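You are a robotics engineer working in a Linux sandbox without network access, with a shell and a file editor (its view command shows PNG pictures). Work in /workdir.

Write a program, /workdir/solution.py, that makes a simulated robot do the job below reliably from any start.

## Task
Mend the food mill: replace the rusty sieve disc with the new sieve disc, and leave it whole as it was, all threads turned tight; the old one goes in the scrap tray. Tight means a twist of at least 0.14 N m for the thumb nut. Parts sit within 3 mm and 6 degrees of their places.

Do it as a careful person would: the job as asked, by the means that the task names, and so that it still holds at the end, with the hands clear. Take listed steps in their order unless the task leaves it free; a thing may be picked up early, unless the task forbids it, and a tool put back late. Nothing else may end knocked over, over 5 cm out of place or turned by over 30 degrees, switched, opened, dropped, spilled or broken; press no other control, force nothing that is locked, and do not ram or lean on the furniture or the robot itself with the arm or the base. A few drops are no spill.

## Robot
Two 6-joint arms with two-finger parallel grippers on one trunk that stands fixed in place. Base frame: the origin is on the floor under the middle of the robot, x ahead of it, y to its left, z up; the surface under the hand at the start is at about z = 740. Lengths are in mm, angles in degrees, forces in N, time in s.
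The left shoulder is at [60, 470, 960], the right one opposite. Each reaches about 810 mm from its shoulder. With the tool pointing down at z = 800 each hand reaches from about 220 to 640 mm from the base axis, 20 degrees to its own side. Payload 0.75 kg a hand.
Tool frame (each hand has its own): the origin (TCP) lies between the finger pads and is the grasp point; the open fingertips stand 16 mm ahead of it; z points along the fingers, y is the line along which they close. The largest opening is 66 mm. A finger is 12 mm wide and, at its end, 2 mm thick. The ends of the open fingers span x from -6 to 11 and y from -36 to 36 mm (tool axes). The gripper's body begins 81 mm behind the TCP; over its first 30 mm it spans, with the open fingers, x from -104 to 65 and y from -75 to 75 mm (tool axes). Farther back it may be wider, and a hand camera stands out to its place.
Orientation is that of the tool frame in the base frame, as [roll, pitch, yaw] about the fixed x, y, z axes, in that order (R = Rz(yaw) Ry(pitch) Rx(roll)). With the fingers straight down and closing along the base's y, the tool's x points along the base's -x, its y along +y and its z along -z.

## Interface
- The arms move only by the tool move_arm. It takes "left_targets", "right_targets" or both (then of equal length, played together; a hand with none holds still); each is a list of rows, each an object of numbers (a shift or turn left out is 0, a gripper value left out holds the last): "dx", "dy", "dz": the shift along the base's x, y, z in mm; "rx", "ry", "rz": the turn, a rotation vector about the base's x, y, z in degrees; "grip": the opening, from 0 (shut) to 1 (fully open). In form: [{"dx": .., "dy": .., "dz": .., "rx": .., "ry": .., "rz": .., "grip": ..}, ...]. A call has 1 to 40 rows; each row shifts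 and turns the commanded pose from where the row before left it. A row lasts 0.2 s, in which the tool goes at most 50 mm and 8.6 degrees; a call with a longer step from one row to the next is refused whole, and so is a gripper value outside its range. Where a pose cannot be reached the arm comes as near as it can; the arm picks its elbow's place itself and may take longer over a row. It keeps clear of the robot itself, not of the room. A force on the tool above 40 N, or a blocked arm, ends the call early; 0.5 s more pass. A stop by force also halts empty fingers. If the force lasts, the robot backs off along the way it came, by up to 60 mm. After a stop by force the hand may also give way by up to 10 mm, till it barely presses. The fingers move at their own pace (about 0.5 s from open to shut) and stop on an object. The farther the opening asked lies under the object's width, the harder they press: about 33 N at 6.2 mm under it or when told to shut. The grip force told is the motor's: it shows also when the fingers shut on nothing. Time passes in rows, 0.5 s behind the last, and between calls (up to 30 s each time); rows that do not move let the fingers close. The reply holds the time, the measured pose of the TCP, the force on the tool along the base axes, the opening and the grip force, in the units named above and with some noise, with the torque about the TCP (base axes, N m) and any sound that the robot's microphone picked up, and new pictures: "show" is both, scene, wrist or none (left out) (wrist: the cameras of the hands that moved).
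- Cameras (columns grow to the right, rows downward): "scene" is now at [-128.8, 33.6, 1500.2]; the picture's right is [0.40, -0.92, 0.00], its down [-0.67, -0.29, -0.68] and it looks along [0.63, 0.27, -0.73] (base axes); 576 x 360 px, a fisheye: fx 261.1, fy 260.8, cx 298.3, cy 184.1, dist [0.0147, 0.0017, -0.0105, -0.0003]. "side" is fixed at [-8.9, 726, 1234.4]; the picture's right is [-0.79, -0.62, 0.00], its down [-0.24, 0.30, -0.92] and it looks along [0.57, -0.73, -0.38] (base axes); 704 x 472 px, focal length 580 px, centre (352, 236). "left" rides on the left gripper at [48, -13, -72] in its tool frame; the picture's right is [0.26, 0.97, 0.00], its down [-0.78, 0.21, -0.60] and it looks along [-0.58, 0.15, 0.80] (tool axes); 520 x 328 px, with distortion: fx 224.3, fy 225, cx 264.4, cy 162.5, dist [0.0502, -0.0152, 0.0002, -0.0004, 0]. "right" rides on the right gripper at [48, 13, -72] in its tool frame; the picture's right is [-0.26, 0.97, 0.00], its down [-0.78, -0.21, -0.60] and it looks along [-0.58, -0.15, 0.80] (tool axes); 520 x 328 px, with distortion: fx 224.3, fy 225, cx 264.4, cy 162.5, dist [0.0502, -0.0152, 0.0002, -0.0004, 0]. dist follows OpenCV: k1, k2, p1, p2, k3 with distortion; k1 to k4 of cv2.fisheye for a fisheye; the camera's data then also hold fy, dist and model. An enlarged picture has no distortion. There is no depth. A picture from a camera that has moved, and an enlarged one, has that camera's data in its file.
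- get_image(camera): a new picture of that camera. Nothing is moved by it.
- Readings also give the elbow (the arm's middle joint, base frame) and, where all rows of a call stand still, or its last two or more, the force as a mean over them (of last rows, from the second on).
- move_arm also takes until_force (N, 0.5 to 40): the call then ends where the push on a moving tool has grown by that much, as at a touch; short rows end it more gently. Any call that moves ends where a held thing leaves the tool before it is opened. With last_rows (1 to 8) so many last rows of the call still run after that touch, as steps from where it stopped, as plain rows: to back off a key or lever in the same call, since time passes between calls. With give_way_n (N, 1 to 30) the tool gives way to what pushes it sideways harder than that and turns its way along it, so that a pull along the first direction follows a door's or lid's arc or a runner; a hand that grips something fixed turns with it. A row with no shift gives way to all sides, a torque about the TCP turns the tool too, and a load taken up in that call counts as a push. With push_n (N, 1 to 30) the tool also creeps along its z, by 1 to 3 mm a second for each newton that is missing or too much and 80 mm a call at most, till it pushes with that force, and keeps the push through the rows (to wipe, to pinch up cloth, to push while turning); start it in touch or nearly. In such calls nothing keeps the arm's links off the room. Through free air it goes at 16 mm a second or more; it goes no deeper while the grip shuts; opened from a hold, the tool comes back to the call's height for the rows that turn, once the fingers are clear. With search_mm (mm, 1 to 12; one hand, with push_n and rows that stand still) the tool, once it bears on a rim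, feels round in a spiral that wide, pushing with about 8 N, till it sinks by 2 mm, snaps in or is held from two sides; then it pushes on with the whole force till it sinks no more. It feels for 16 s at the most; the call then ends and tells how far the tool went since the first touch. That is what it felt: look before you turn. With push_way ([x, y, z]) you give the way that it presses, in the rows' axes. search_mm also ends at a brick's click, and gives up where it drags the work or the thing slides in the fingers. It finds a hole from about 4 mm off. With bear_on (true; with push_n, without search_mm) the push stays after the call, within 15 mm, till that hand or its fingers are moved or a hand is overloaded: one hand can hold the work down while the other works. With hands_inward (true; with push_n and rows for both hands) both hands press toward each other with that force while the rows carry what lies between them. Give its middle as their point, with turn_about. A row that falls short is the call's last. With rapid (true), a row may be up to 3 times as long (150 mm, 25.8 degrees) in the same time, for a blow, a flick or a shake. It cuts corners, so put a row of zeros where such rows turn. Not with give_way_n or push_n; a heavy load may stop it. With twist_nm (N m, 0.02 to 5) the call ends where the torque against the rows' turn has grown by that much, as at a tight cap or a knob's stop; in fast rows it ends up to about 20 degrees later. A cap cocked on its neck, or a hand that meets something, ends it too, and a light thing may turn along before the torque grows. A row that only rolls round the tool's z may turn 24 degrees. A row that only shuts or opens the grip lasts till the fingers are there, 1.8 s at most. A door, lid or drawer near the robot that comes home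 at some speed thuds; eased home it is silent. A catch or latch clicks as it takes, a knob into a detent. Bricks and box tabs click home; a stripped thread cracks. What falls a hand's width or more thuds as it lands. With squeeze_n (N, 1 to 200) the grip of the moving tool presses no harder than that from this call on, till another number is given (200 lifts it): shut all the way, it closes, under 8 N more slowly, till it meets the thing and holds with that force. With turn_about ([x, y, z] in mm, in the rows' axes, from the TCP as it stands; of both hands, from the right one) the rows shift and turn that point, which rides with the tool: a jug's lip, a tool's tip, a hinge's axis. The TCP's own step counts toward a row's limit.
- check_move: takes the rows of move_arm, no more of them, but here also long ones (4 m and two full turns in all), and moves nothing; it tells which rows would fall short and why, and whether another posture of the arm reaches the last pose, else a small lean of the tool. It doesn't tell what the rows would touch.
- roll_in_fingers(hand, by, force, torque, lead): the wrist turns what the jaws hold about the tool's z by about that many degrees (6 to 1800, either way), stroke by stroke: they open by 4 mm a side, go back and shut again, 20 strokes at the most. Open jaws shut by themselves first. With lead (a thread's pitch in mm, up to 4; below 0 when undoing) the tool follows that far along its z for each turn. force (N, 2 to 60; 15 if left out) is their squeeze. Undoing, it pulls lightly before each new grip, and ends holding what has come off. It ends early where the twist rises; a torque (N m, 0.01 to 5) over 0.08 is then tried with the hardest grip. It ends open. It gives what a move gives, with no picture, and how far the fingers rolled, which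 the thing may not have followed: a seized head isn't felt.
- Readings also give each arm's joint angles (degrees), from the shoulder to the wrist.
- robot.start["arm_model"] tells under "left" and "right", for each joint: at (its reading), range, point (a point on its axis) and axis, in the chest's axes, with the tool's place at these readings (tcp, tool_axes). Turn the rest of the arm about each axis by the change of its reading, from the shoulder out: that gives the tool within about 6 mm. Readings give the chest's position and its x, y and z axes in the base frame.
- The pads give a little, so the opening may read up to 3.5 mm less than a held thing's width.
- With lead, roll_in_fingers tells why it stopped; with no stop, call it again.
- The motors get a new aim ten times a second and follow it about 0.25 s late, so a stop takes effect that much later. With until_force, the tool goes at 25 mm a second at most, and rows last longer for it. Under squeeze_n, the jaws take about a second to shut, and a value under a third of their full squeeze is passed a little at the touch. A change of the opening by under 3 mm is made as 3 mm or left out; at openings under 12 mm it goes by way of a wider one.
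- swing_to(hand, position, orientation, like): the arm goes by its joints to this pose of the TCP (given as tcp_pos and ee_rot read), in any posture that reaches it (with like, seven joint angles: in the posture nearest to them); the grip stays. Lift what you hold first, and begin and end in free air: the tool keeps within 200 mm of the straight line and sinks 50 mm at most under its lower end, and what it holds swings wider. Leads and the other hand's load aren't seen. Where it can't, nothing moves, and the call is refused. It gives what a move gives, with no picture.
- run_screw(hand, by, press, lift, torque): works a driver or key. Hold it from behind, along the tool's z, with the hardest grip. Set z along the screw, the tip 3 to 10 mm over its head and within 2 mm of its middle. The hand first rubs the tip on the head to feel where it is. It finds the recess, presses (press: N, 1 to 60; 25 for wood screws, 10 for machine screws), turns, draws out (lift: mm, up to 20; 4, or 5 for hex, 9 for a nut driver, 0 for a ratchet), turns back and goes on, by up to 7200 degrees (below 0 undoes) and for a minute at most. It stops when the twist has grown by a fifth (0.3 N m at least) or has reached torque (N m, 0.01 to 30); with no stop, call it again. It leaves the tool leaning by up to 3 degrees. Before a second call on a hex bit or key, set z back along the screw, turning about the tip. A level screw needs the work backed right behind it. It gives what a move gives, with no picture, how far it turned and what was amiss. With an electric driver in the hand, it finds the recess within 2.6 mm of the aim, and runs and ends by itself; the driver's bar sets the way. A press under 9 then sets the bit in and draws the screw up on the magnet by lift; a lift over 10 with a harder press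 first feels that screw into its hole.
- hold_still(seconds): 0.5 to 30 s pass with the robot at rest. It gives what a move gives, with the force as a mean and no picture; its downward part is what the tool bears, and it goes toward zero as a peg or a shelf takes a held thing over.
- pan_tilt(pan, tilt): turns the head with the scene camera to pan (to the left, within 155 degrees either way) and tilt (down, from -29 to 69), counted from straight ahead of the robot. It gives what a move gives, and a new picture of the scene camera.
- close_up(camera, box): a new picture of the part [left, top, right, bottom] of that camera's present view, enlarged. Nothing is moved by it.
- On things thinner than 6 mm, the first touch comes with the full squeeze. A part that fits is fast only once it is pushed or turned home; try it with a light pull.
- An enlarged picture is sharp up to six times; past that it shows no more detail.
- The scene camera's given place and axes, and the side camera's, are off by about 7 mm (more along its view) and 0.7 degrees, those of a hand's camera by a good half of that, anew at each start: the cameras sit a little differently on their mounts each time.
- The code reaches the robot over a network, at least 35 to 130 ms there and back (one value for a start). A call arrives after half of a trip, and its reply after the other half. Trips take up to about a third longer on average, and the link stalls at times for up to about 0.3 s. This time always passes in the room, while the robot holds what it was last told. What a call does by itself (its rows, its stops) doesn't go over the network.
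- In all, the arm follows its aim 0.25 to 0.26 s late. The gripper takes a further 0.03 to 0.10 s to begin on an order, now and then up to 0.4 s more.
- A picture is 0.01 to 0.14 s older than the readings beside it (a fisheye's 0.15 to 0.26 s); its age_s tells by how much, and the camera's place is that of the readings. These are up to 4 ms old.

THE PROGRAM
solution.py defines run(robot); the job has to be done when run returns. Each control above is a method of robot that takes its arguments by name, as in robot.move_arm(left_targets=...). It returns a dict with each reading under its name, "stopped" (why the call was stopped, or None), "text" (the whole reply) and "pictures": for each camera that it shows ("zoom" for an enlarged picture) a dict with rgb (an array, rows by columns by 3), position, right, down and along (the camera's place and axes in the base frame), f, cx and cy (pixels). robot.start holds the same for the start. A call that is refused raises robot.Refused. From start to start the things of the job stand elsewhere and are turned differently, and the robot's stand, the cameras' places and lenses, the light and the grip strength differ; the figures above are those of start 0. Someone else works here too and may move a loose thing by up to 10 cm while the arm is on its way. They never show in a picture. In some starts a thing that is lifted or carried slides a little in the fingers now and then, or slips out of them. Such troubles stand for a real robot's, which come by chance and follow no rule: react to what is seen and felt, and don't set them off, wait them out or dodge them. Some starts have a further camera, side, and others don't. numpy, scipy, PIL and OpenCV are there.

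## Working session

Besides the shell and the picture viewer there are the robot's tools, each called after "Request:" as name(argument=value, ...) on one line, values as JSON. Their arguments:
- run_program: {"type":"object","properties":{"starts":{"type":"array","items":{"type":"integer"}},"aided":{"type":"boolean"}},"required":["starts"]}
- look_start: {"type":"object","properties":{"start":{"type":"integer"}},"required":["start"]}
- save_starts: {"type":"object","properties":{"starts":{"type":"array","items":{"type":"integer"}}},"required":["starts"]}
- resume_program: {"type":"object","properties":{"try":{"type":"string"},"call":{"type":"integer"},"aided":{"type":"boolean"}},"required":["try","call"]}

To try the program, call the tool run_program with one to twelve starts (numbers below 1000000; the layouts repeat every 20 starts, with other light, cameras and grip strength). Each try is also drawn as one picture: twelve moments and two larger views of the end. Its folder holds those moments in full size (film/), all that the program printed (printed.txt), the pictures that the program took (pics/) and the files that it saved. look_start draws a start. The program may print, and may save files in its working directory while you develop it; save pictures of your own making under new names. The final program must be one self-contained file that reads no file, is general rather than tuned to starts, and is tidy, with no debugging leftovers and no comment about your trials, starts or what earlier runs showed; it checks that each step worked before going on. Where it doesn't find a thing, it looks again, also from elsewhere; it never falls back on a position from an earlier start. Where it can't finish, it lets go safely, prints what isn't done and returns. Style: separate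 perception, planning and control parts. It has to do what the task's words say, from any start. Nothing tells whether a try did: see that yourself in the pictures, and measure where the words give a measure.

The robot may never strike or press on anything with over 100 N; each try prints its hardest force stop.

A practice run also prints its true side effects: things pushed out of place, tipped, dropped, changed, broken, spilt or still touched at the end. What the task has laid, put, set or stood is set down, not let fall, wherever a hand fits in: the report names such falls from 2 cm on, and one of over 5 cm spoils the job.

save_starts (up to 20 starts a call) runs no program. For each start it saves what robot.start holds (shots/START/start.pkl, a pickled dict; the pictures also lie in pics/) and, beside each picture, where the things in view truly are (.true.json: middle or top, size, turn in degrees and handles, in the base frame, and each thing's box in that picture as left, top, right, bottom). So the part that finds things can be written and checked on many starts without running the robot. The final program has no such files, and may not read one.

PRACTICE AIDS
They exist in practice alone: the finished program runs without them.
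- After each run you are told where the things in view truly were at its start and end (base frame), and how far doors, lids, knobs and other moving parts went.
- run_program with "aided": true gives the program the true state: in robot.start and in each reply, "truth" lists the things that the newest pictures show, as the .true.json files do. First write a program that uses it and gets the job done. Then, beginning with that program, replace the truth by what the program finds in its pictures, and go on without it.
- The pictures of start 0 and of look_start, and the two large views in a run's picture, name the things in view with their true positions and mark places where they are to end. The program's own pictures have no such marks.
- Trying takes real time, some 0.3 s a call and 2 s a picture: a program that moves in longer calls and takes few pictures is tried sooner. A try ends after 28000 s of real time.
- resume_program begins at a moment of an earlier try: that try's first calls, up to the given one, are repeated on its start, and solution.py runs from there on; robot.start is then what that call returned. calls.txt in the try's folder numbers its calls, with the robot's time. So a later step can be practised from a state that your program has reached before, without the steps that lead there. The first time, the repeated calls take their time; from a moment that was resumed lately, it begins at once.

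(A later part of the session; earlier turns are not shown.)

```bash
cd /workdir && cat src/e_plan.py src/f_arm.py
```

```text
# =============================================================================
# Planning: grasps, places, viewpoints and routes
# =============================================================================

PAD = np.array([1.0, 0.0, 10.0])    # where the pads take a hub, in the tool frame
TILT = 26.0                         # the hand leans by this, so that the spindle passes its palm
SPARE = 14.0                        # how much wider than a hub the fingers open
HOVER = 45.0                        # the hand waits this far over a grasp
WORKTOP = (255, -600), (680, 600)   # corners of the part of the bench where things may be put


class Space:
    """The room that some bodies leave, over the bench."""

    def __init__(self, bodies):
        self.points = np.vstack([np.empty((0, 3))] + [carry(at, shape.skin) for shape, at in bodies])

    def room(self, bodies, most=20.0, floor=BENCH):
        """The least gap round some further bodies, as far as it matters."""
        least = most
        for shape, at in bodies:
            least = min(least, carry(at, shape.corners)[:, 2].min() - floor)
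            local = carry(inverse(at), self.points)
            local = local[((local > shape.corners.min(0) - most) & (local < shape.corners.max(0) + most)).all(1)]
            if len(local):
                least = min(least, -max(solid.depth(local).max() for solid in shape.solids))
        return least


def ease(chain, *tools):
    """How comfortably an arm reaches all these poses; negative where it doesn't."""
    least = np.inf
    for tool in tools:
        q = chain.posture(tool)
        room = chain.room(q)
        if room < 3:
            return -1.0
        least = min(least, min(room, 25) * (1 - abs(q[3]) / 250 - abs(q[5]) / 600))
    return least


def grasp_of(part, azimuth, tilt, height=None):
    """The tool's pose in a part's frame, when it holds the hub."""
    return pose((0, 0, part.grip if height is None else height), hand_axes(azimuth, tilt)) @ pose(-PAD)


def alike_poses(part, at):
    """The poses in which a part looks the same as in this one."""
    return [at @ upright(0, 0, 0, yaw) for yaw in range(0, 360, part.period or 10)]


def lift_for(part):
    """How far over its seat a part is clear of the spindle."""
    return TIP - part.seat + 12


def worth(chain, space, part, at, grasp, lift):
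    """How good it is to take or leave a part at a pose with a grasp; negative if it won't do."""
    tool = at @ grasp
    if tool[2, 2] > -0.3:
        return -1.0
    comfort = ease(chain, tool, raised(tool, lift))
    if comfort < 0:
        return -1.0
    hands = [hand_at(raised(tool, height), part.width + SPARE) for height in (0, 20, 45)]
    room = min(space.room(hand, 10, BENCH - 3) for hand in hands)
    own = Space([(part.shape, at)]).room(hands[0], 4, 0)
    return comfort + room + own if room > 2 and own > 0.5 else -1.0


def best_seat(chain, space, scene, part, grasp):
    """The worth of seating a part with a grasp, and the pose for it."""
    return max(((worth(chain, space, part, at, grasp, lift_for(part)), at)
                for at in alike_poses(part, scene.seat(part))), key=lambda option: option[0])


def grasps_for(chain, space, part, at, lift):
    """The grasps that take an upright part at a pose, with their worth, best first."""
    grasps = [grasp_of(part, azimuth, TILT) for azimuth in range(0, 360, 10)]
    options = [(worth(chain, space, part, at, grasp, lift), grasp) for grasp in grasps]
    return sorted((option for option in options if option[0] > 0), key=lambda option: -option[0])


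def grasp_for_seat(chain, space, scene, part, at):
    """The best grasp that takes a part at a pose and also seats it, or None."""
    options = grasps_for(chain, space, part, at, HOVER)
    if part.period:
        options = [(min(value, best_seat(chain, space, scene, part, grasp)[0]), grasp) for value, grasp in options]
    value, grasp = max(options, key=lambda option: option[0], default=(-1, None))
    return grasp if value > 0 else None


def places_for(chain, scene, space, part, grasp, near):
    """Upright poses on the bench at which a held part can be left, those near a point first."""
    spots = grid(*WORKTOP, 25)
    reach = np.linalg.norm((spots - chain.shoulder)[:, :2], axis=1)
    cost = np.linalg.norm((spots - near)[:, :2], axis=1) + 0.8 * np.abs(reach - 420)
    for thing in scene.things:
        if thing.pose is not None and thing is not part:
            low = carry(thing.pose, thing.shape.skin[::4])
            gaps = np.linalg.norm(spots[:, None, :2] - low[:, :2], axis=2).min(1)
            gaps[np.linalg.norm((spots - thing.pose[:3, 3])[:, :2], axis=1) < 80] = 0
            cost += np.where(gaps < 40, np.inf, 3 * np.maximum(min(part.radius, 55) + 55 - gaps, 0))
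    options = [(cost[i] + 0.7 * abs(swerve), i, swerve) for i in np.flatnonzero((reach < 680) & np.isfinite(cost))
               for swerve in (0, 30, -30, 60, -60, 90, -90)]
    for _, i, swerve in sorted(options):
        at = upright(*spots[i], azimuth_of(spots[i] - chain.shoulder) + swerve - azimuth_of(grasp[:3, 2]))
        outline = carry(at, part.shape.corners)[:, :2]
        if ((outline >= WORKTOP[0]) & (outline <= WORKTOP[1])).all() and (
                space.room([(part.shape, at)], 30, 0) > 25 and worth(chain, space, part, at, grasp, HOVER) > 18):
            yield at


def viewpoints(chain, space, point, distance, elevations):
    """Postures from which an arm's camera sees a point: (comfort, azimuth of the view, joints)."""
    mount = chain.mount()
    sight = mount[:3, :3] @ unit(np.array([0, -0.25, 1]))
    radial, found = azimuth_of(point - chain.shoulder), []
    for elevation in elevations:
        for azimuth in radial + np.arange(-105, 106, 15):
            for roll in (0, 35, -35):
                axes = hand_axes(azimuth, 67 - elevation, roll)
                tool = pose(point - axes @ (distance * sight + mount[:3, 3]), axes)
                comfort = ease(chain, tool)
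                if comfort > 4 and space.room(hand_at(tool, OPEN), 25) > 20:
                    found.append((comfort - abs(roll) / 10, azimuth_of(axes @ sight), chain.posture(tool)))
    return found


def sweep(start, goal):
    """Joint readings along the even way between two postures."""
    count = int((np.abs(goal - start) / (3.5, 3.5, 4, 7, 7, 7.5)).max()) + 1
    return [start + (goal - start) * i / count for i in range(1, count + 1)]


def rise(chain, q, height):
    """Joint readings from a posture straight up to a height, or as far as the arm can."""
    tool, path = chain.true_pose(q), [q]
    for lift in np.linspace(0, height - tool[2, 3], max(int((height - tool[2, 3]) / 25) + 2, 0))[1:]:
        q = chain.true_joints(raised(tool, lift), q) if lift > 0 else None
        if chain.room(q) < 1:
            break
        path.append(q)
    return path


def route(chain, space, bodies, start, goal):
    """Joint readings that lead a hand's bodies (a function of its pose) clear to a posture."""
    def room(q):
        return space.room(bodies(chain.true_pose(q)), 16)
    needed = min(15, room(start) - 1, room(goal) - 1)
    for folded in (False, True):
        for height in (0, 830, 880, 930, 980, 1040, 1100):
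            up, down = rise(chain, start, height), rise(chain, goal, height)[::-1]
            stops = [up[-1], *([np.r_[q[0], 5, 70, 0, 85, q[5]] for q in (start, goal)] if folded else []), down[0]]
            path = up[1:] + [q for a, b in zip(stops, stops[1:]) for q in sweep(a, b)] + down[1:]
            if all(room(q) >= needed for q in path):
                return path
    raise Trouble("there is no clear way for the arm")


def stroke_range(chain, nut):
    """How an arm can best turn the nut: the hand's tilt, and its azimuths as a run of tens."""
    for tilt in (0, 8, 16, 24):
        runs, last = [[]], None
        for azimuth in range(-360, 361, 10):
            tool = stroke_pose(nut, azimuth, tilt)
            q = chain.posture(raised(tool, 12))
            fine = chain.room(q) > 3 and chain.room(chain.posture(tool)) > 3
            if not fine or (last is not None and np.abs(q - last).max() > 25):
                runs.append([])
            if fine:
                runs[-1].append(azimuth)
            last = q if fine else None
        run = max(runs, key=len)
        if len(run) >= 9:
            spare = max(len(run) - 31, 0) // 2
            return tilt, run[spare:len(run) - spare]
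    return None, []


def stroke_pose(nut, azimuth, tilt):
    """The tool's pose for turning the nut."""
    return pose(nut[:3, 3] + (9.5 + tilt / 10) * UP, hand_axes(azimuth, tilt)) @ pose((0, 0, -PAD[2]))


# =============================================================================
# Control: the arms
# =============================================================================

class Dropped(Trouble):
    """A held part has left the fingers."""


class Arm:
    """Drives one arm to true poses, making up for the sag and friction of its joints."""

    SAG = np.array([0, 1.45, 0.5, 2.5, 2.5, 0])                 # for a lever of 500 mm
    FRICTION = np.array([0.14, 0.2, 0.37, 0.1, 0.22, 0.18])     # how far a joint trails its aim
    LOADED_FRICTION = np.array([0, 1.0, 0, 0, 0, 0])            # more for a lever of 500 mm
    LEARNING = np.array([0, 0.4, 0.1, 0, 0.05, 0])
    NOISE = np.array([0.02, 0.03, 0.04, 0.08, 0.08, 0.1])       # errors not worth a move

    def __init__(self, robot, side):
        self.robot, self.side = robot, side
        self.chain = Chain(robot.start, side)
        self.load = self.grasp = None       # the part that it holds, and the tool's pose on it
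        self.take(robot.start)
        self.aim = self.q.copy()            # the joints of the commanded pose
        self.bias = np.zeros(6)             # added to the aim while the hand presses
        self.trim = np.zeros(6)             # the sag that the model leaves unexplained
        self.focus = np.zeros(3)            # the point, in the tool frame, that has to be exact

    def take(self, reply):
        """Takes the readings from a reply."""
        side = self.side
        self.reply = reply
        self.opening = reply[side + "_width"]
        self.force = np.array(reply[side + "_force"])
        self.torque = np.array(reply[side + "_wrist_torque"])
        read = pose(reply[side + "_tcp_pos"],
                    Rotation.from_euler("xyz", reply[side + "_ee_rot"], degrees=True).as_matrix())
        self.q = self.chain.fused(np.array(reply[side + "_joint angles"])[Chain.JOINTS], read)
        if self.load:
            self.load.pose = self.tool @ inverse(self.grasp)
        return reply

    @property
    def tool(self):
        return self.chain.true_pose(self.q)

    @property
    def camera(self):
        return self.tool @ self.chain.mount()

    def bodies(self, tool):
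        """The shapes and poses of the hand and its load, were the tool at this pose."""
        return hand_at(tool, self.opening) + ([(self.load.shape, tool @ inverse(self.grasp))] if self.load else [])

    def swing(self, q):
        """Lets the robot go to a posture, which makes its commanded pose known."""
        read = self.chain.read_pose(q)
        angles = Rotation.from_matrix(read[:3, :3]).as_euler("xyz", degrees=True)
        self.take(self.robot.swing_to(hand=self.side, position=read[:3, 3].tolist(),
                                      orientation=angles.tolist(), like=np.insert(q, 2, 0).tolist()))
        self.aim = q.copy()

    def send(self, rows, **options):
        """Plays rows; False if the robot stopped them and set its aim where it stood."""
        for first in range(0, len(rows), 40):
            self.take(self.robot.move_arm(**{self.side + "_targets": rows[first:first + 40]}, **options))
            if self.reply["stopped"]:
                self.aim = self.q.copy()
            if self.load and (self.opening < self.load.width - 5 or "left" in str(self.reply["stopped"])):
                part, self.load = self.load, None
                raise Dropped(part)
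            if self.reply["stopped"]:
                return False
        return True

    def rows_to(self, aim):
        """Rows that bring the commanded pose to these joints."""
        step = difference(self.chain.read_pose(self.aim), self.chain.read_pose(aim))
        count = int(max(np.linalg.norm(step[:3]) / 48, np.linalg.norm(step[3:]) / 8.4)) + 1
        self.aim = aim
        return [dict(zip(("dx", "dy", "dz", "rx", "ry", "rz"), map(float, step / count)))] * count

    def aim_for(self, q, way=0.0):
        """The aim that brings the joints to q from the given ways, or rests them there."""
        tool, points, axes = self.chain.forward(q)
        lever = -np.cross(axes, carry(tool, (0, 0, -120)) - points)[:, 2] / 500
        lead = way * (self.FRICTION + self.LOADED_FRICTION * np.abs(lever))
        return q - self.SAG * lever - self.trim + self.bias + lead

    def follow(self, path, free=True, **options):
        """Moves through a list of joint readings; False if the robot stopped on the way."""
        rows, last = [], self.q
        for q in path:
            way = np.clip((q - last) * len(path) / self.NOISE, -1, 1).astype(int)
            if not rows and len(path) > 1:
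                rows += self.rows_to(self.aim_for(last, way))
            rows += self.rows_to(self.aim_for(q, way))
            last = q
        rows += [{}] * 3 + self.rows_to(self.aim_for(last))
        if not self.send(rows, **options):
            return False
        if free:
            self.trim += self.LEARNING * np.abs(way) * np.clip(self.q - last, -0.8, 0.8)
        return True

    def line(self, target, step):
        """Joint readings along the straight way to a true pose."""
        start, path, q = self.tool, [], self.q
        way = difference(start, target)
        count = int(max(np.linalg.norm(way[:3]) / step, np.linalg.norm(way[3:]) / min(7, step / 2))) + 1
        for i in range(1, count + 1):
            q = self.chain.true_joints(displaced(start, way * i / count), q)
            if q is None:
                raise Trouble(f"the {self.side} arm can't reach its goal")
            path.append(q)
        return path

    def error(self, target):
        """Shift of the focus and turn of the tool that are left to a true pose."""
        focus = pose(self.focus)
        return difference(self.tool @ focus, target @ focus)

    def correction(self, target, weights):
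        """Joint readings for a pose nearby, using as few joints as will do."""
        tool, jacobian = self.chain.jacobian(self.q)
        jacobian[:3] += np.radians(np.cross(jacobian[3:].T, tool[:3, :3] @ self.focus)).T
        reluctance = np.diag([0.3, 2.0, 0.3, 0.2, 0.2, 0.1])
        terms = np.vstack([weights[:, None] * jacobian, reluctance])
        wanted = np.r_[weights * self.error(target), np.zeros(6)]
        step = np.linalg.lstsq(terms, wanted, rcond=None)[0]
        if abs(step[1]) < 0.15:
            terms[:, 1] = 0
            step = np.linalg.lstsq(terms, wanted, rcond=None)[0]
        return self.q + step

    def settle(self, target, across=0.6, height=1.5, angle=0.7, tries=6):
        """Corrects the pose until it is on the target; gives the error in parts of what is allowed."""
        weights = 0.4 / np.array([across, across, height, angle, angle, angle])
        for attempt in range(tries + 1):
            error = self.error(target)
            left = max(np.linalg.norm(error[:2]) / across, abs(error[2]) / height, np.linalg.norm(error[3:]) / angle)
            if left < 1 or attempt == tries:
                break
            self.follow([self.correction(target, weights)])
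        return left

    def slide(self, target, step=25.0, **within):
        """Goes straight to a true pose."""
        self.follow(self.line(target, step))
        return self.settle(target, **within)

    def lower(self, target, past=8.0, step=7.0):
        """Goes down to a pose, and past it, until something bears; gives the height that is left."""
        above = -self.error(target)[2]
        while True:
            height = max(above - step, -past)
            self.follow(self.line(raised(target, height), step + 5), free=False)
            before, above = above, -self.error(target)[2]
            if before - above < 1.0 or (height == -past and above < 3 - past):
                break
        self.relax()
        return above

    def relax(self):
        self.bias = np.zeros(6)
        self.send(self.rows_to(self.aim_for(self.q)))

    def press(self, force):
        """Bears down on what it holds, until the bias is taken away."""
        start = self.q
        down = self.chain.true_joints(raised(self.tool, -1.0), start) - start
        for _ in range(5):
            self.bias = self.bias + down * np.clip(force - self.force[2], 2, 5)
            self.send(self.rows_to(self.aim_for(start)) + [{}] * 2)
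            if self.force[2] > force - 1:
                break
        return start

    def grip(self, opening, squeeze=200):
        self.send([{"grip": float(np.clip(opening / OPEN, 0, 1))}], squeeze_n=squeeze)
        return self.opening

    def look(self, points=None, margin=0.0):
        """A picture from the hand's camera, enlarged round the points if there are any."""
        if points is None:
            reply = self.robot.get_image(camera=self.side)
            view = View(reply["pictures"][self.side])
        else:
            lens = View(self.robot.start["pictures"][self.side])
            lens.pose = self.camera
            reply = self.robot.close_up(camera=self.side, box=box_round(lens, points, margin))
            view = View(reply["pictures"]["zoom"])
        view.side, view.q = self.side, self.q
        view.pose = self.chain.true_camera(self.q, view.read_pose)
        view.hands = hand_at(view.pose @ inverse(self.chain.mount()), self.opening)[:2]
        return view


def box_round(lens, points, margin):
    """The part of a camera's view that holds the points, with a margin in mm."""
    points = np.asarray(points, float).reshape(-1, 3)
    pixels = lens.project(points) + 0.5
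    seen = pixels[:, 0] > -5e3
    size = np.array([lens.width, lens.height], float)
    if not seen.any():
        return [0.0, 0.0, *size.tolist()]
    rim = margin * lens.scale(points[seen]).max()
    low = np.clip(pixels[seen].min(0) - rim, 0, size)
    high = np.clip(pixels[seen].max(0) + rim, 0, size)
    half = np.maximum((high - low) / 2, size / 12)
    middle = np.clip((low + high) / 2, half, size - half)
    return np.r_[middle - half, middle + half].round(1).tolist()
```

```bash
cd /workdir && cat dev/hdr.py dev/exp1.py dev/exp8.py dev/exp13.py dev/load.py dev/t_plan.py dev/layouts.py dev/t_fit.py dev/t_scan.py
```

```text
import pickle
from PIL import Image
np.set_printoptions(precision=2,suppress=True,linewidth=200)
LOG=open('log.txt','w')
def P(*a): print(*a,file=LOG,flush=True)
SAVED=[]
def keep(v,tag):
    d=dict(v.__dict__); d['tag']=tag; SAVED.append(d); pickle.dump(SAVED,open('views.pkl','wb')); return v
def setcal(arms):
    for s,a in arms.items():
        e,m,b=CAL[s]; a.chain.errors=np.array(e); a.chain.read_mount=pose(np.array(m)[:3,3],Rotation.from_matrix(np.array(m)[:3,:3]).as_matrix()); a.chain.camera_bias=np.array(b)
def T_(reply):
    for t in reply.get('truth') or []: P('    T',t)
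def truth(robot,names=('nut','crank','bowl'),cam='side'):
    out={}
    for t in robot.get_image(camera=cam).get('truth') or []:
        out[t['name']]=t
        if any(n in t['name'] for n in names): P('    T',t['name'],t.get('centre'),t.get('yaw'),t.get('tilt'))
    return out
def roll(R,by,**opt):
    n=int(abs(by)/8)+1; rows=[]; a=R.aim.copy()
    for i in range(1,n+1): rows+=R.rows_to(a+np.array([0,0,0,0,0,by*i/n]))
    return R.send(rows,**opt)
def nudge(R,shift):
    q=R.chain.read_joints(shifted(R.chain.read_pose(R.aim),shift),R.aim); return R.send(R.rows_to(q)+[{}]*2)
def resumed(robot,s=0):
    base=pickle.load(open('/workdir/shots/%d/start.pkl'%s,'rb'))
    P([k for k in robot.start])
    r=robot.hold_still(seconds=.5)
    st=dict(base); st.update({k:v for k,v in r.items() if k not in('pictures','chest position','chest axes')}); robot.start=st
    arms={s:Arm(robot,s) for s in('right','left')}; setcal(arms)
    for a in arms.values(): a.aim=a.aim_for(a.q)
    return arms
def looking(arm, point, azimuth, elevation, distance):
    out=[]
    d=heading(azimuth)*np.cos(np.radians(elevation))-UP*np.sin(np.radians(elevation))
    for r in range(-180,180,10):
        Rm=hand_axes(azimuth,90-elevation,r)@turn((-14,0,0))
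        T=pose(np.array(point)-d*distance,Rm)@inverse(arm.chain.mount()); q=arm.chain.posture(T)
        if arm.chain.room(q)>5: out.append((lean_of(T@np.diag([1,-1,-1,1.])),T,q))
    return sorted(out,key=lambda o:o[0])
def survey(R,c,margin,tag,specs,zmin):
    for az,el,dist in specs:
        o=[x for x in looking(R,c,az,el,dist) if x[1][2,3]>zmin]
        if not o: P('no',az,el); continue
        R.follow(R.sweep(o[0][2])); keep(R.look([np.array(c)],margin),tag)
def lower(R,T,above=6):
    """guarded set-down"""
    R.slide(raised(T,above),10,across=1.5,height=2,angle=1.5)
    for i in range(12):
        nudge(R,-2*UP) if i>0 else R.send(R.rows_to(R.aim_for(R.q,np.sign(R.line(raised(R.tool,-5),9)[-1]-R.q)*[0,1,1,0,1,0])))
        P('    low',R.tool[2,3]-T[2,3],R.force)
        if R.force[2]>4.5: break
    R.follow([R.q],free=False)

import pickle
from PIL import Image
np.set_printoptions(precision=2,suppress=True,linewidth=200)
LOG=open('log.txt','w')
def P(*a): print(*a,file=LOG,flush=True)
def looking(arm, point, azimuth, elevation, distance, rolls=range(-180,180,10), offset=(0,-14)):
    """tool poses whose camera looks at the point"""
    out=[]
    d=heading(azimuth)*np.cos(np.radians(elevation))-UP*np.sin(np.radians(elevation))
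    for roll in rolls:
        R=hand_axes(azimuth,90-elevation,roll)@turn((-offset[1]*-1,0,0))
        cam=pose(np.array(point)-d*distance,R)
        T=cam@inverse(arm.mount); q=arm.chain.posture(T)
        if arm.chain.room(q)>8: out.append((lean_of(T@np.diag([1,-1,-1,1.])),T,q))
    return sorted(out,key=lambda o:o[0])
def cal_poses(side):
    sg=1 if side=='left' else -1
    az=-sg*40
    out=[]
    for x,y,z,a,t,r in [(330,380,1000,0,0,0),(400,430,930,-60,20,-70),(300,330,920,60,22,110),(430,300,1040,0,25,130),
                      (380,200,1000,40,25,100),(300,160,1060,-100,15,-10),(400,80,1010,20,15,0),(330,30,1000,0,25,-130),
                      (420,150,1060,-50,25,-160),(400,280,950,-100,28,-130),(440,380,960,0,25,140),(290,250,1080,170,20,-170)]:
        out.append(pose((x,sg*y,z),hand_axes(az-sg*a,t,-sg*r)))
    return out
def run(robot):
    arms={s:Arm(robot,s) for s in('right','left')}
    views=[]
    L,R=arms['left'],arms['right']
    for a,sg in((L,1),(R,-1)):
        a.take(L.reply)
        a.follow(a.sweep(a.chain.posture(pose((300,sg*450,1050),hand_axes(0,0)))))
    for a,sg in((L,1),(R,-1)):
        for T in cal_poses(a.side):
            q=a.chain.posture(T); P(a.side,q,a.chain.room(q))
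            if a.chain.room(q)<3: continue
            a.follow(a.sweep(q)); P('   err',difference(a.tool,T)); a.relax(); views.append(a.look())
        a.follow(a.sweep(a.chain.posture(pose((300,sg*450,1050),hand_axes(0,0)))))
    e=calibrate({s:a.chain for s,a in arms.items()},views)
    P('cal',e,R.chain.errors,L.chain.errors)
    P([k for k in robot.get_image(camera='right')])
    # tracking test
    T=pose((400,-330,880),hand_axes(40,22))
    R.follow(R.sweep(R.chain.posture(T)))
    rng=np.random.default_rng(0)
    for k in range(14):
        if k: T=shifted(T,rng.normal(size=3)*(1 if k<6 else 5) if k<10 else np.array([0,0,60*(-1)**k]))
        for i in range(8):
            R.follow(R.line(T,10)); e=difference(R.tool,T); P(k,i,e)
            if np.linalg.norm(e[:3])<.3 and np.linalg.norm(e[3:])<.25: break
        R.relax(); P('  relaxed',difference(R.tool,T))
    mv=[]
    R.slide(pose((400,-300,1030),hand_axes(40,22)),within=5)
    c=np.array([467,-83,850.])
    for az,el,dist in [(40,50,300),(0,55,290),(-30,65,280),(80,50,300),(110,62,280),(40,70,270),(40,85,260),(70,35,330),(15,35,330)]:
        o=looking(R,c,az,el,dist)
        if not o: P('no',az,el); continue
        _,T,q=o[0]; P(az,el,T[:3,3],q)
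        if T[2,3]<935: continue
        R.follow(R.sweep(q)); R.relax()
        mv.append(R.look([c+[0,0,-20]],110)); mv.append(R.look([c+[0,0,25]],45))
    pickle.dump(([v.__dict__ for v in views],[v.__dict__ for v in mv],{s:a.chain.errors for s,a in arms.items()}),open('views.pkl','wb'))
def run(robot):
    arms={s:Arm(robot,s) for s in('right','left')}; setcal(arms)
    L,R=arms['left'],arms['right']
    for a,sg in ((L,1),(R,-1)): a.swing(a.chain.posture(pose((300,sg*430,1050),hand_axes(0,0))))
    c=np.array([464.2,-78.7,0])
    T=pose(c+905*UP,hand_axes(40,0,140))
    R.follow(R.sweep(R.chain.posture(raised(T,45)))); P(R.q)
    R.grip(42)
    R.slide(raised(T,20),8); P(R.slide(T,8),R.error(T))
    for k in range(11):
        R.grip(0,30 if k==0 else 12); P(k,'grip',R.opening,R.error(T),R.force,R.torque)
        if k==0:
            for i in range(14):
                nudge(R,-2*UP); P('   press',i,R.tool[:3,3],R.force,R.torque,R.q-R.aim)
                if R.force[2]>10: break
            for i in range(8):
                roll(R,-5); P('    ',R.tool[:3,3],R.q[5]-R.aim[5],R.force,R.torque,R.opening, R.reply.get('sound'))
            R.follow([R.q],free=False); truth(robot)
            roll(R,-240)
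        else:
            for i in range(2):
                roll(R,-140); P('    ',R.tool[:3,3],R.q[5]-R.aim[5],R.force,R.torque,R.opening, R.reply.get('sound'))
        keep(R.look([c+895*UP],45),'stroke %d'%k)
        R.grip(42); t=truth(robot)['thumb nut']['centre']; roll(R,280)
        T=pose((t[0]-2.8,t[1]+4.3,t[2]+11),T[:3,:3]); P('  back',R.error(T)); R.settle(T)
    R.grip(0,12)
    R.follow(R.line(raised(R.tool,20),3)); R.take(robot.hold_still(seconds=2)); P(R.force); truth(robot)
    keep(R.look(),'held');keep(R.look([R.tool[:3,3]],35),'held')
def run(robot):
    arms={s:Arm(robot,s) for s in('right','left')}; setcal(arms)
    L,R=arms['left'],arms['right']
    for a,sg in ((L,1),(R,-1)): a.swing(a.chain.posture(pose((300,sg*430,1050),hand_axes(0,0))))
    r=robot.pan_tilt(pan=0,tilt=52); keep(View(r['pictures']['scene']),'scene')
    keep(View(robot.close_up(camera='scene',box=[140,90,450,280])['pictures']['zoom']),'scene')
    c=np.array([464.4,-78.7,850])
    for az,el,d in ((-55,22,330),(-80,15,330),(-30,30,300),(-55,8,330)):
        o=looking(L,c,az,el,d)
        if o: L.follow(L.sweep(o[0][2])); keep(L.look([c-40*UP],125),'watch'); keep(L.look([c+30*UP],45),'watch')
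    L.follow(L.sweep(L.chain.posture(pose((300,430,1050),hand_axes(0,0)))))
    R.follow(R.sweep(R.chain.posture(pose((400,-330,900),hand_axes(20,0)))))
    for w in (66,50,36,22,10):
        R.grip(w); R.send([{}]*2); keep(R.look(),'own %d'%w)
    R.grip(30)
    p=np.array([330,-40,1000.])
    R.follow(R.sweep(R.chain.posture(pose((400,-330,1000),hand_axes(20,0)))))
    R.follow(R.sweep(R.chain.posture(pose(p,hand_axes(60,0)))))
    o=looking(L,p+70*UP,-80,5,360); L.follow(L.sweep(o[0][2]))
    for r in (-135,-90,-45,0,45,90,135):
        R.follow(R.sweep(R.chain.posture(pose(p,hand_axes(100,0,r)))))
        v=L.look([p+80*UP],125); v.other=R.tool; v.other_opening=R.opening; keep(v,'hand %d'%r)
import pickle,glob,time
for f in sorted(glob.glob('/workdir/src/*.py')): exec(open(f).read())
from PIL import Image
np.set_printoptions(precision=2,suppress=True,linewidth=200)
def mkview(d):
    v=View.__new__(View); v.__dict__.update(d); v.hands=hand_at(d['hand'],d['opening'])[:2] if d.get('hand') is not None else [((FINGERS[-1],FINGERS[1],PALM)[i%3 if i<2 else (i-2)%3],t) for i,t in enumerate(d.get('hand_poses',[]))]; v.tensor=None; return v
def start(s): return pickle.load(open(f'/workdir/shots/{s%20}/start.pkl','rb'))
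def sheet(ims,cols,name='/tmp/m.png'):
    h=max(i.shape[0] for i in ims); w=max(i.shape[1] for i in ims)
    ims=[cv2.copyMakeBorder(i,0,h-i.shape[0],0,w-i.shape[1],0) for i in ims]
    while len(ims)%cols: ims.append(ims[0]*0)
    Image.fromarray(np.vstack([np.hstack(ims[i:i+cols]) for i in range(0,len(ims),cols)])).save(name)
def views(run): return [mkview(d) for d in pickle.load(open(f'/workdir/runs/{run}/views.pkl','rb'))]
def onplane(v,px,z):
    r=v.pose[:3,:3]@np.r_[(np.array(px)-v.centre)/v.focal,1]; return v.eye+r*(z-v.eye[2])/r[2]
def rectify(v,frame,us,vs_,k=3,grid=10,gain=1.0):
    """frame: pose; picture of its x-y plane"""
    U,V=np.meshgrid(np.arange(us[0],us[1],1/k),np.arange(vs_[0],vs_[1],1/k))
    im=sample(v.rgb,v.project(carry(frame,np.stack([U,V,0*U],-1))))
    im=(255*(im/255.)**gain).astype(np.uint8); ov=im.copy()
    for u in range(int(np.ceil(us[0]/grid))*grid,us[1],grid):
        x=int(round((u-us[0])*k)); cv2.line(ov,(x,0),(x,9999),(0,255,255) if u%(5*grid) else (255,255,0),1)
        if u%(2*grid)==0: cv2.putText(im,str(u),(x-8,10),0,0.35,(255,255,0),1); cv2.putText(ov,str(u),(x-8,10),0,0.35,(255,255,0),1)
    for u in range(int(np.ceil(vs_[0]/grid))*grid,vs_[1],grid):
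        y=int(round((u-vs_[0])*k)); cv2.line(ov,(0,y),(9999,y),(0,255,255) if u%(5*grid) else (255,255,0),1)
        if u%(2*grid)==0: cv2.putText(im,str(u),(0,y+3),0,0.35,(255,255,0),1); cv2.putText(ov,str(u),(0,y+3),0,0.35,(255,255,0),1)
    return cv2.addWeighted(im,.75,ov,.25,0)
XZ=pose((0,0,0),np.array([[1,0,0],[0,0,1],[0,-1,0.]]).T); YZ=pose((0,0,0),np.array([[0,1,0],[0,0,1],[1,0,0.]]).T)

def overlay(v,items,k=1,gain=.7,text=None):
    im=cv2.resize((255*(v.rgb/255.)**gain).astype(np.uint8),None,fx=k,fy=k,interpolation=cv2.INTER_CUBIC)
    for i,(sh,at) in enumerate(items):
        p,a,t,l=seen_edges(sh,at,v,[o for j,o in enumerate(items) if j!=i])
        for x in (v.project(p)+.5)*k-.5: cv2.circle(im,tuple(np.round(x*16).astype(int)),14,[(0,255,0),(255,0,255),(0,255,255),(255,255,0)][i%4],-1,cv2.LINE_AA,4)
    if text: cv2.putText(im,text,(4,16),0,0.5,(255,255,0),2)
    return im
from layouts import *
import sys
def scene_of(s):
    T=things(s); sc=Scene(); b=T['mill bridge']
    sc.bowl.pose=upright(*b['centre'][:2],740,b['yaw']); sc.crank.yaw_in_mill=-40
    for p in sc.parts:
        if p is not sc.new: p.in_mill=True; p.pose=sc.seat(p)
    sc.new.pose=upright(*T['sieve disc']['centre'][:2],740); sc.tray.pose=upright(*T['scrap tray']['top'][:2],740,T['scrap tray']['yaw'])
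    l=T.get('leaflet',dict(centre=[734,-20],yaw=-90)); sc.leaflet.pose=upright(*l['centre'][:2],740,l['yaw'])
    st=start(s); return sc,Chain(st,'right'),Chain(st,'left')
if __name__=='__main__':
  sc=Scene()
  for p in sc.parts: print(p.name,[(round(lean_of(r)),round(r[2,3],1)) for r in rests_of(p)])
  for s in eval(sys.argv[1]):
    sc,R,L=scene_of(s); t=time.time(); c=sc.bowl.pose[:3,3]
    print(s,c[:2],'strokes',[(a,len(b)) for a,b in (stroke_range(ch,raised(sc.nut.pose,6)) for ch in(R,L))],'%.1fs'%(time.time()-t),end=' ')
    vp=viewpoints(L,Space(sc.placed()),c+140*UP,310,(20,28)); print('watch',len(vp),max(v[0] for v in vp).round(1))
    for p in (sc.nut,sc.crank,sc.bridge,sc.paddle,sc.old):
        t=time.time(); sp=Space(sc.placed(p)); o=grasps_for(R,sp,p,p.pose,lift_for(p))
        if not o: print('   NO GRASP',p.name); p.pose=None; continue
        v,g=o[0]; az=azimuth_of((p.pose@g)[:3,2]); t1=time.time()
        if p is sc.old: at=next((a for a in places_for(R,sc,sp,p,g,np.array([330,0,0])) if np.linalg.norm((a[:3,3]-L.shoulder)[:2])<640 and grasps_for(L,sp,p,a,HOVER)),None)
        else: at=next(places_for(R,sc,sp,p,g,c+[0,-200,0]),None)
        print('   %s n%d worth %.0f az %.0f ->'%(p.name[:6],len(o),v,az),None if at is None else at[:2,3],'%.1f %.1f'%(t1-t,time.time()-t1),end=';'); p.pose=at; p.in_mill=False
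    sp=Space(sc.placed(sc.new,sc.old)); o=grasps_for(R,sp,sc.new,sc.new.pose,HOVER); print(' new',len(o),o and '%.0f'%o[0][0],'tray',[('%.0f'%x[0]) for x in grasps_for(L,sp,sc.old,raised(sc.tray.pose,4),HOVER)[:1]])
from load import *
import json
def things(s):
    T={}
    for f in glob.glob(f'/workdir/shots/{s%20}/pics/*.true.json'):
        for t in json.load(open(f))['things']:
            T.setdefault(t['name'],{}).update(t)
    return T
if __name__=='__main__':
  for s in range(20):
    T=things(s); c=np.array(T['mill bridge']['centre'][:2]); d=np.array(T['sieve disc']['centre'][:2]) if 'sieve disc' in T else np.zeros(2)
    st=start(s); R=Chain(st,'right').shoulder; L=Chain(st,'left').shoulder
    tr=T.get('scrap tray',{}); tr=np.array((tr.get('top') or tr.get('centre') or [0,0])[:2])
    print(s,c,'yaw',T['mill bridge']['yaw'],'rR %.0f rL %.0f'%(np.linalg.norm(c-R[:2]),np.linalg.norm(c-L[:2])),'disc',d,'%.0f'%np.linalg.norm(d-R[:2]),'tray',tr,'%.0f'%np.linalg.norm(tr-L[:2]),'leaf',T.get('leaflet',{}).get('centre'),T.get('leaflet',{}).get('yaw'),R)
from load import *
v15=views('015_start0'); v16=views('016_start0'); v17=views('017_start0')
S=dict(bowl=bowl_shape(),disc=disc_shape(),paddle=paddle_shape(),bridge=bridge_shape(),crank=crank_shape(),nut=nut_shape())
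def inhand(v,grip,tilt,yaw,pad=10):
    return v.hand@pose((0,0,pad))@inverse(pose((0,0,grip),hand_axes(40-yaw,tilt)))
cases=[('crank',v15[7],inhand(v15[7],16,24,-92)),('crank',v15[9],inhand(v15[9],16,24,-92)),('crank',v17[14],inhand(v17[14],15,24,-90)),
('bridge',v16[2],inhand(v16[2],17,24,-54)),('bridge',v17[12],inhand(v17[12],16,24,-54)),('paddle',v16[12],inhand(v16[12],80,24,-54)),('paddle',v17[9],inhand(v17[9],80,24,-54)),
('disc',v17[2],inhand(v17[2],21,24,0)),('disc',v17[3],inhand(v17[3],21,24,0)),('disc',v17[6],inhand(v17[6],21,24,0)),('nut',v17[17],inhand(v17[17],19.5,0,0,0)),('nut',v17[18],inhand(v17[18],19.5,0,0,0))]
rng=np.random.default_rng(0); ims=[]
for n,v,g in cases:
    h=v.hand[:3,:3]; z=np.zeros(3)
    st=np.array([np.r_[h[:,0]*6,z],np.r_[h[:,1]*1,z],np.r_[h[:,2]*6,z],np.r_[z,h[:,1]*12],np.r_[z,h[:,0]*2]]+([np.r_[z,g[:3,2]*10]] if n not in('disc','nut') else []))
    gz={'paddle':80,'disc':21,'bridge':16,'crank':15,'nut':10}[n]
    st[:,:3]+=np.radians(np.cross(st[:,3:],-gz*g[:3,2]))
    t=time.time(); ref,s=fit(S[n],g,[v],st); t=time.time()-t; out=[]
    for k in range(12):
        a,s2=fit(S[n],displaced(ref,rng.uniform(-.7,.7,len(st))@st),[v],st); out.append(np.r_[np.linalg.norm(a[:3,3]-ref[:3,3]),lean_of(inverse(a)@ref),s2])
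    out=np.array(out); print(n,'%.2f %.2fs'%(s,t),difference(g,ref),'err med',np.median(out,0),'max',out.max(0)[:2],'bad',(out[:,0]>1.2).sum())
    ims.append(overlay(v,[(S[n],ref)],1,.55))
sheet(ims,3)
from load import *
v=views('019_start0')[1]
def T():
    return dict(bowl=Thing('bowl',bowl_shape(),'any',360),tray=Thing('tray',tray_shape(),'steel',90),disc=Thing('disc',disc_shape(),'steel',0))
items=[]
for n,th in T().items():
    t=time.time(); sp={'bowl':10,'tray':8,'disc':8}[n]
    rests=[upright(0,0,0,a) for a in np.arange(0,max(th.period,1),8)]
    c=scan(th,[v],rests,grid((230,-620),(760,620),sp),sp,4); t1=time.time()
    r=[fit(th.shape,a,[v],freedom(12,6 if th.period else 0)) for a in c]
    for a,(b,s) in zip(c,r): print(n,a[:3,3],yaw_of(a),'->',b[:3,3],'%.1f %.2f'%(yaw_of(b),s))
    print('%.1f %.1f'%(t1-t,time.time()-t1)); items.append((th.shape,max(r,key=lambda x:x[1])[0]))
m=np.dstack([colour_mask(v,c) for c in('red','steel','black')]).astype(np.uint8)*255; m[colour_mask(v,'wood')]=(90,70,0)
sheet([overlay(v,items,3)[500:1250,200:1700],cv2.resize(m,None,fx=3,fy=3)[500:1250,200:1700]],1)
```

View /workdir/start0/pics/000_scene.png

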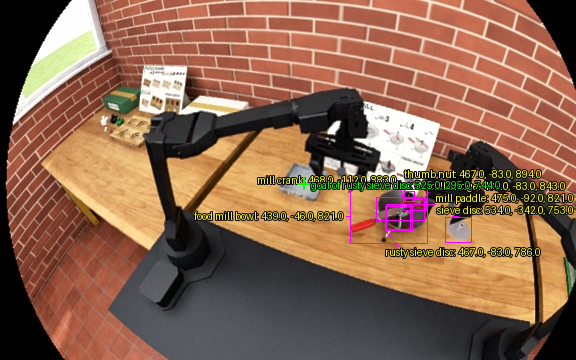

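View /workdir/start0/pics/000_side.png

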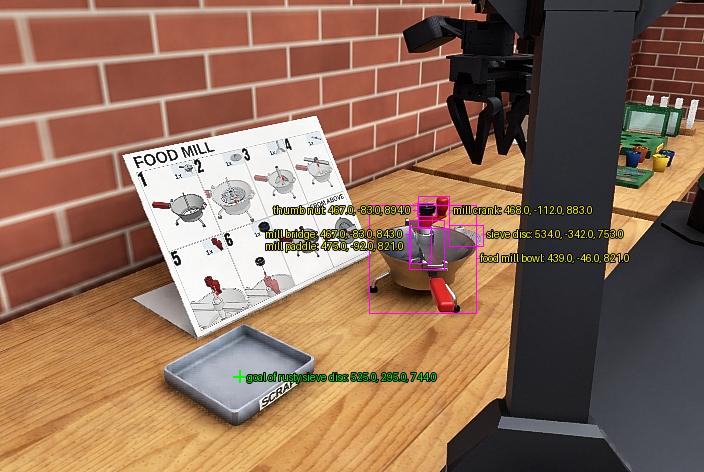

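```bash
cd /workdir && cat dev/exp7.py dev/exp9.py dev/exp10.py dev/exp11.py; ls runs; ls runs/019*/
```

```text
def truth(robot,names=('nut','crank','bowl')):
    for t in robot.get_image(camera='side').get('truth') or []:
        if any(n in t['name'] for n in names): P('    T',t['name'],t.get('centre'),t.get('yaw'),t.get('tilt'))
def roll(R,by,**opt):
    """turn j6 only"""
    n=int(abs(by)/8)+1; rows=[]; a=R.aim.copy()
    for i in range(1,n+1): rows+=R.rows_to(a+np.array([0,0,0,0,0,by*i/n]))
    return R.send(rows,**opt)
def run(robot):
    arms={s:Arm(robot,s) for s in('right','left')}; setcal(arms)
    L,R=arms['left'],arms['right']
    for a,sg in ((L,1),(R,-1)): a.swing(a.chain.posture(pose((300,sg*430,1050),hand_axes(0,0))))
    c=np.array([464.2,-78.7,0])
    T=pose(c+905*UP,hand_axes(40,0,140))
    R.follow(R.sweep(R.chain.posture(raised(T,45)))); P(R.q)
    R.grip(42)
    R.slide(raised(T,20),8); P(R.slide(T,8),R.error(T))
    for k in range(12):
        R.grip(0,15); P(k,'grip',R.opening,R.error(T),R.force,R.torque)
        for i in range(4):
            roll(R,-70); P('    ',R.tool[:3,3],R.q[5]-R.aim[5],R.force,R.torque,R.opening, R.reply.get('sound'))
        z0=R.tool[2,3]
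        R.follow(R.line(raised(R.tool,6),3),free=False); P('  pulled',R.tool[2,3]-z0,R.force,R.reply['stopped'])
        keep(R.look([c+895*UP],45),'stroke %d'%k); truth(robot)
        if R.tool[2,3]-z0>3.5: break
        R.follow([R.q],free=False)
        R.grip(42); roll(R,280)
        T=raised(T,.78); P('  back',R.error(T)); R.settle(T)
    R.follow(R.line(raised(R.tool,25),5)); R.take(robot.hold_still(seconds=2)); P(R.force); truth(robot)
    keep(R.look(),'held');keep(R.look([R.tool[:3,3]],35),'held')
def run(robot):
    arms=resumed(robot); L,R=arms['left'],arms['right']
    R.follow(R.line(raised(R.tool,15),10))
    R.swing(R.chain.posture(pose((330,-250,960),hand_axes(40,0))))
    T=pose((300,-230,759.5),hand_axes(40,0))
    R.follow(R.line(raised(T,30),30)); lower(R,T); keep(R.look([R.tool[:3,3]],35),'nut down')
    R.grip(44); keep(R.look([R.tool[:3,3]],35),'nut open'); R.follow(R.line(raised(T,200),30))
    t=truth(robot); c=np.array(t['mill bridge']['centre'])+[-2.8,4.5,0]; c[2]=0
    R.grip(66)
    survey(R,c+885*UP,40,'no nut',[(40,35,200),(40,60,180),(0,45,200),(90,45,200)],935)
    T=pose(c+891*UP,hand_axes(40,24))
    R.follow(R.sweep(R.chain.posture(raised(T,60)))); R.grip(38); R.slide(raised(T,20),10); R.slide(T,8)
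    keep(R.look([c+880*UP],50),'at crank'); R.grip(0,20); P('crank',R.opening,R.error(T)); keep(R.look([c+880*UP],50),'grip crank')
    for h in (10,20,30,45,60):
        R.follow(R.line(raised(T,h),5),free=False); P(h,R.error(raised(T,h)),R.force); 
        if h in (20,45): keep(R.look([c+(875+h)*UP],50),'lift crank'); truth(robot)
    T=pose((400,-260,740+26),hand_axes(40,24))
    R.follow(R.line(raised(T,200),30)); R.follow(R.line(raised(T,30),30)); lower(R,T); keep(R.look([R.tool[:3,3]],50),'crank down')
    R.grip(40); keep(R.look([R.tool[:3,3]],50),'crank open'); R.follow(R.line(raised(T,200),30)); R.grip(66); truth(robot)
    survey(R,c+870*UP,35,'no crank',[(40,35,200),(40,60,180),(0,45,200),(90,45,200)],935)
def run(robot):
    arms=resumed(robot); L,R=arms['left'],arms['right']
    c=np.array([462.2,-92.4,0])
    R.swing(R.chain.posture(pose((400,-200,1000),hand_axes(40,24))))
    ALL=('bowl','bridge','paddle','disc')
    def take(name,zg,opening,foot,az,spot,wide,tilt=24):
        T=pose(c+zg*UP,hand_axes(az,tilt)); top=903+12-foot
        R.follow(R.sweep(R.chain.posture(raised(T,max(top,945-zg))))); R.grip(opening); R.slide(raised(T,25),10); R.slide(T,8)
        keep(R.look([c+(zg-15)*UP],wide),'at '+name); R.grip(0,20); P(name,R.opening,R.error(T)); keep(R.look([c+(zg-15)*UP],wide),'grip '+name)
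        n=int(top/20)+1
        for h in np.arange(1,n+1)*top/n:
            R.follow(R.line(raised(T,h),5),free=False); P(h,R.error(raised(T,h)),R.force)
        keep(R.look([c+(zg+top-15)*UP],wide),'lift '+name); keep(R.look(),'lift '+name); truth(robot,ALL)
        T2=pose((*spot,740+zg-foot),hand_axes(az,tilt))
        R.follow(R.line(raised(T2,T[2,3]+top-T2[2,3]),30)); R.follow(R.line(raised(T2,30),30)); lower(R,T2); keep(R.look([R.tool[:3,3]-15*UP],wide),name+' down')
        R.grip(opening+4); keep(R.look([R.tool[:3,3]-15*UP],wide),name+' open'); R.follow(R.line(raised(T2,980-T2[2,3]),30)); R.grip(66); truth(robot,ALL)
    take('bridge',858,46,832,40,(330,-400),100)
    survey(R,c+830*UP,70,'no bridge',[(40,45,240),(40,70,220),(0,55,240),(90,55,240)],935)
    take('paddle',866,32,777,40,(530,-220),70)
    survey(R,c+810*UP,70,'no paddle',[(40,50,260),(40,75,240),(0,60,260),(90,60,260)],935)
    survey(R,[330,-400,750],110,'bridge',[(0,40,260),(40,75,240),(60,35,260)],850)
    survey(R,[530,-220,780],60,'paddle',[(20,35,220),(40,75,200),(70,30,220),(0,20,220)],860)
    survey(R,[531,-338,750],60,'disc',[(20,30,220),(20,75,200),(70,40,220)],850)
    survey(R,[402,-285,755],50,'crank',[(20,35,200),(20,75,180),(90,40,200)],850)
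    survey(R,[298,-231,748],25,'nut',[(20,35,200),(20,75,180)],850)
    R.follow(R.sweep(R.chain.posture(pose((400,-200,1000),hand_axes(40,24)))))
def run(robot):
    arms=resumed(robot); L,R=arms['left'],arms['right']
    c=np.array([461.8,-93.0,0])
    R.swing(R.chain.posture(pose((400,-200,1000),hand_axes(40,24))))
    ALL=('bowl','bridge','paddle','disc','crank','nut')
    def G(xy,z,az=40,tilt=24): return pose((xy[0],xy[1],z),hand_axes(az,tilt))@pose((0,0,-10))
    def goto(T,high=1000):
        R.follow(R.line(raised(R.tool,high-R.tool[2,3]),30)); R.follow(R.line(raised(T,high-T[2,3]),30))
    def put(name,xy,zt,zseat,foot,opening,wide,az=40):
        T=G(xy,zt,az); goto(raised(T,0),max(T[2,3]+10,960)); R.grip(opening); R.slide(raised(T,25),20); R.slide(T,8)
        R.grip(0,20); P(name,R.opening,R.error(T)); keep(R.look([R.tool[:3,3]-20*UP],wide),'grip '+name)
        T=G(c,zseat,az); top=903+8-foot
        goto(T,T[2,3]+top+8); R.focus=carry(inverse(T),c+foot*UP); P(R.slide(raised(T,top),5),R.error(raised(T,top)))
        keep(R.look([c+905*UP],wide),'over '+name)
        for h in np.r_[top-18:6:-20]:
            R.follow(R.line(raised(T,h),4),free=False); P('  ',h,R.error(raised(T,h)),R.force)
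        lower(R,T,5); R.focus=np.zeros(3); R.grip(opening); keep(R.look([R.tool[:3,3]-20*UP],wide),'seated '+name)
        R.follow(R.line(raised(T,935-T[2,3]),8)); truth(robot,ALL)
    T=G(c,794); goto(T,960); R.grip(34); R.slide(raised(T,60),15); keep(R.look([c+800*UP],60),'near disc');R.slide(raised(T,20),8); R.slide(T,5); P(R.force)
    keep(R.look([c+790*UP],60),'at disc'); R.grip(0,20); P('disc',R.opening,R.error(T)); keep(R.look([c+790*UP],60),'grip disc')
    for h in range(20,150,20):
        R.follow(R.line(raised(T,h),5),free=False); P(h,R.error(raised(T,h)),R.force)
    keep(R.look(),'lift disc'); truth(robot,ALL)
    T=G((300,-110),761,20); goto(T,955); R.follow(R.line(raised(T,30),30)); lower(R,T); R.grip(40); keep(R.look(),'old down'); truth(robot,ALL)
    put('disc',(532.8,-336.9),761,794,773,36,60)
    put('paddle',(530.7,-220.4),820,857,799,34,60)
    put('bridge',(330.6,-399.2),756,848,832,46,100)
    put('crank',(405,-256.3),755,880,865,38,60)
    T=pose((298.3,-231.5,759.5),hand_axes(40,0)); goto(T,950); R.grip(44); R.slide(raised(T,25),20); R.slide(T,8); R.grip(0,15)
    keep(R.look([R.tool[:3,3]-10*UP],35),'grip nut')
    T=pose(c+(903+8+19.5)*UP,hand_axes(40,0,-140)); goto(pose(c,hand_axes(40,0)),945); R.follow(R.sweep(R.chain.posture(T))); R.settle(T); keep(R.look([c+905*UP],35),'over nut'); truth(robot,ALL)
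002_start0
003_start0
004_start0
005_start0
006_start0
007_start0
007_start1
008_start0
009_start0
010_start0
010_start1
010_start2
011_start0
012_start0
013_start0
014_start0
015_start0
016_start0
017_start0
018_start0
019_start0
calls.txt
film
film.png
log.txt
pics
printed.txt
solution.py
views.pkl
```

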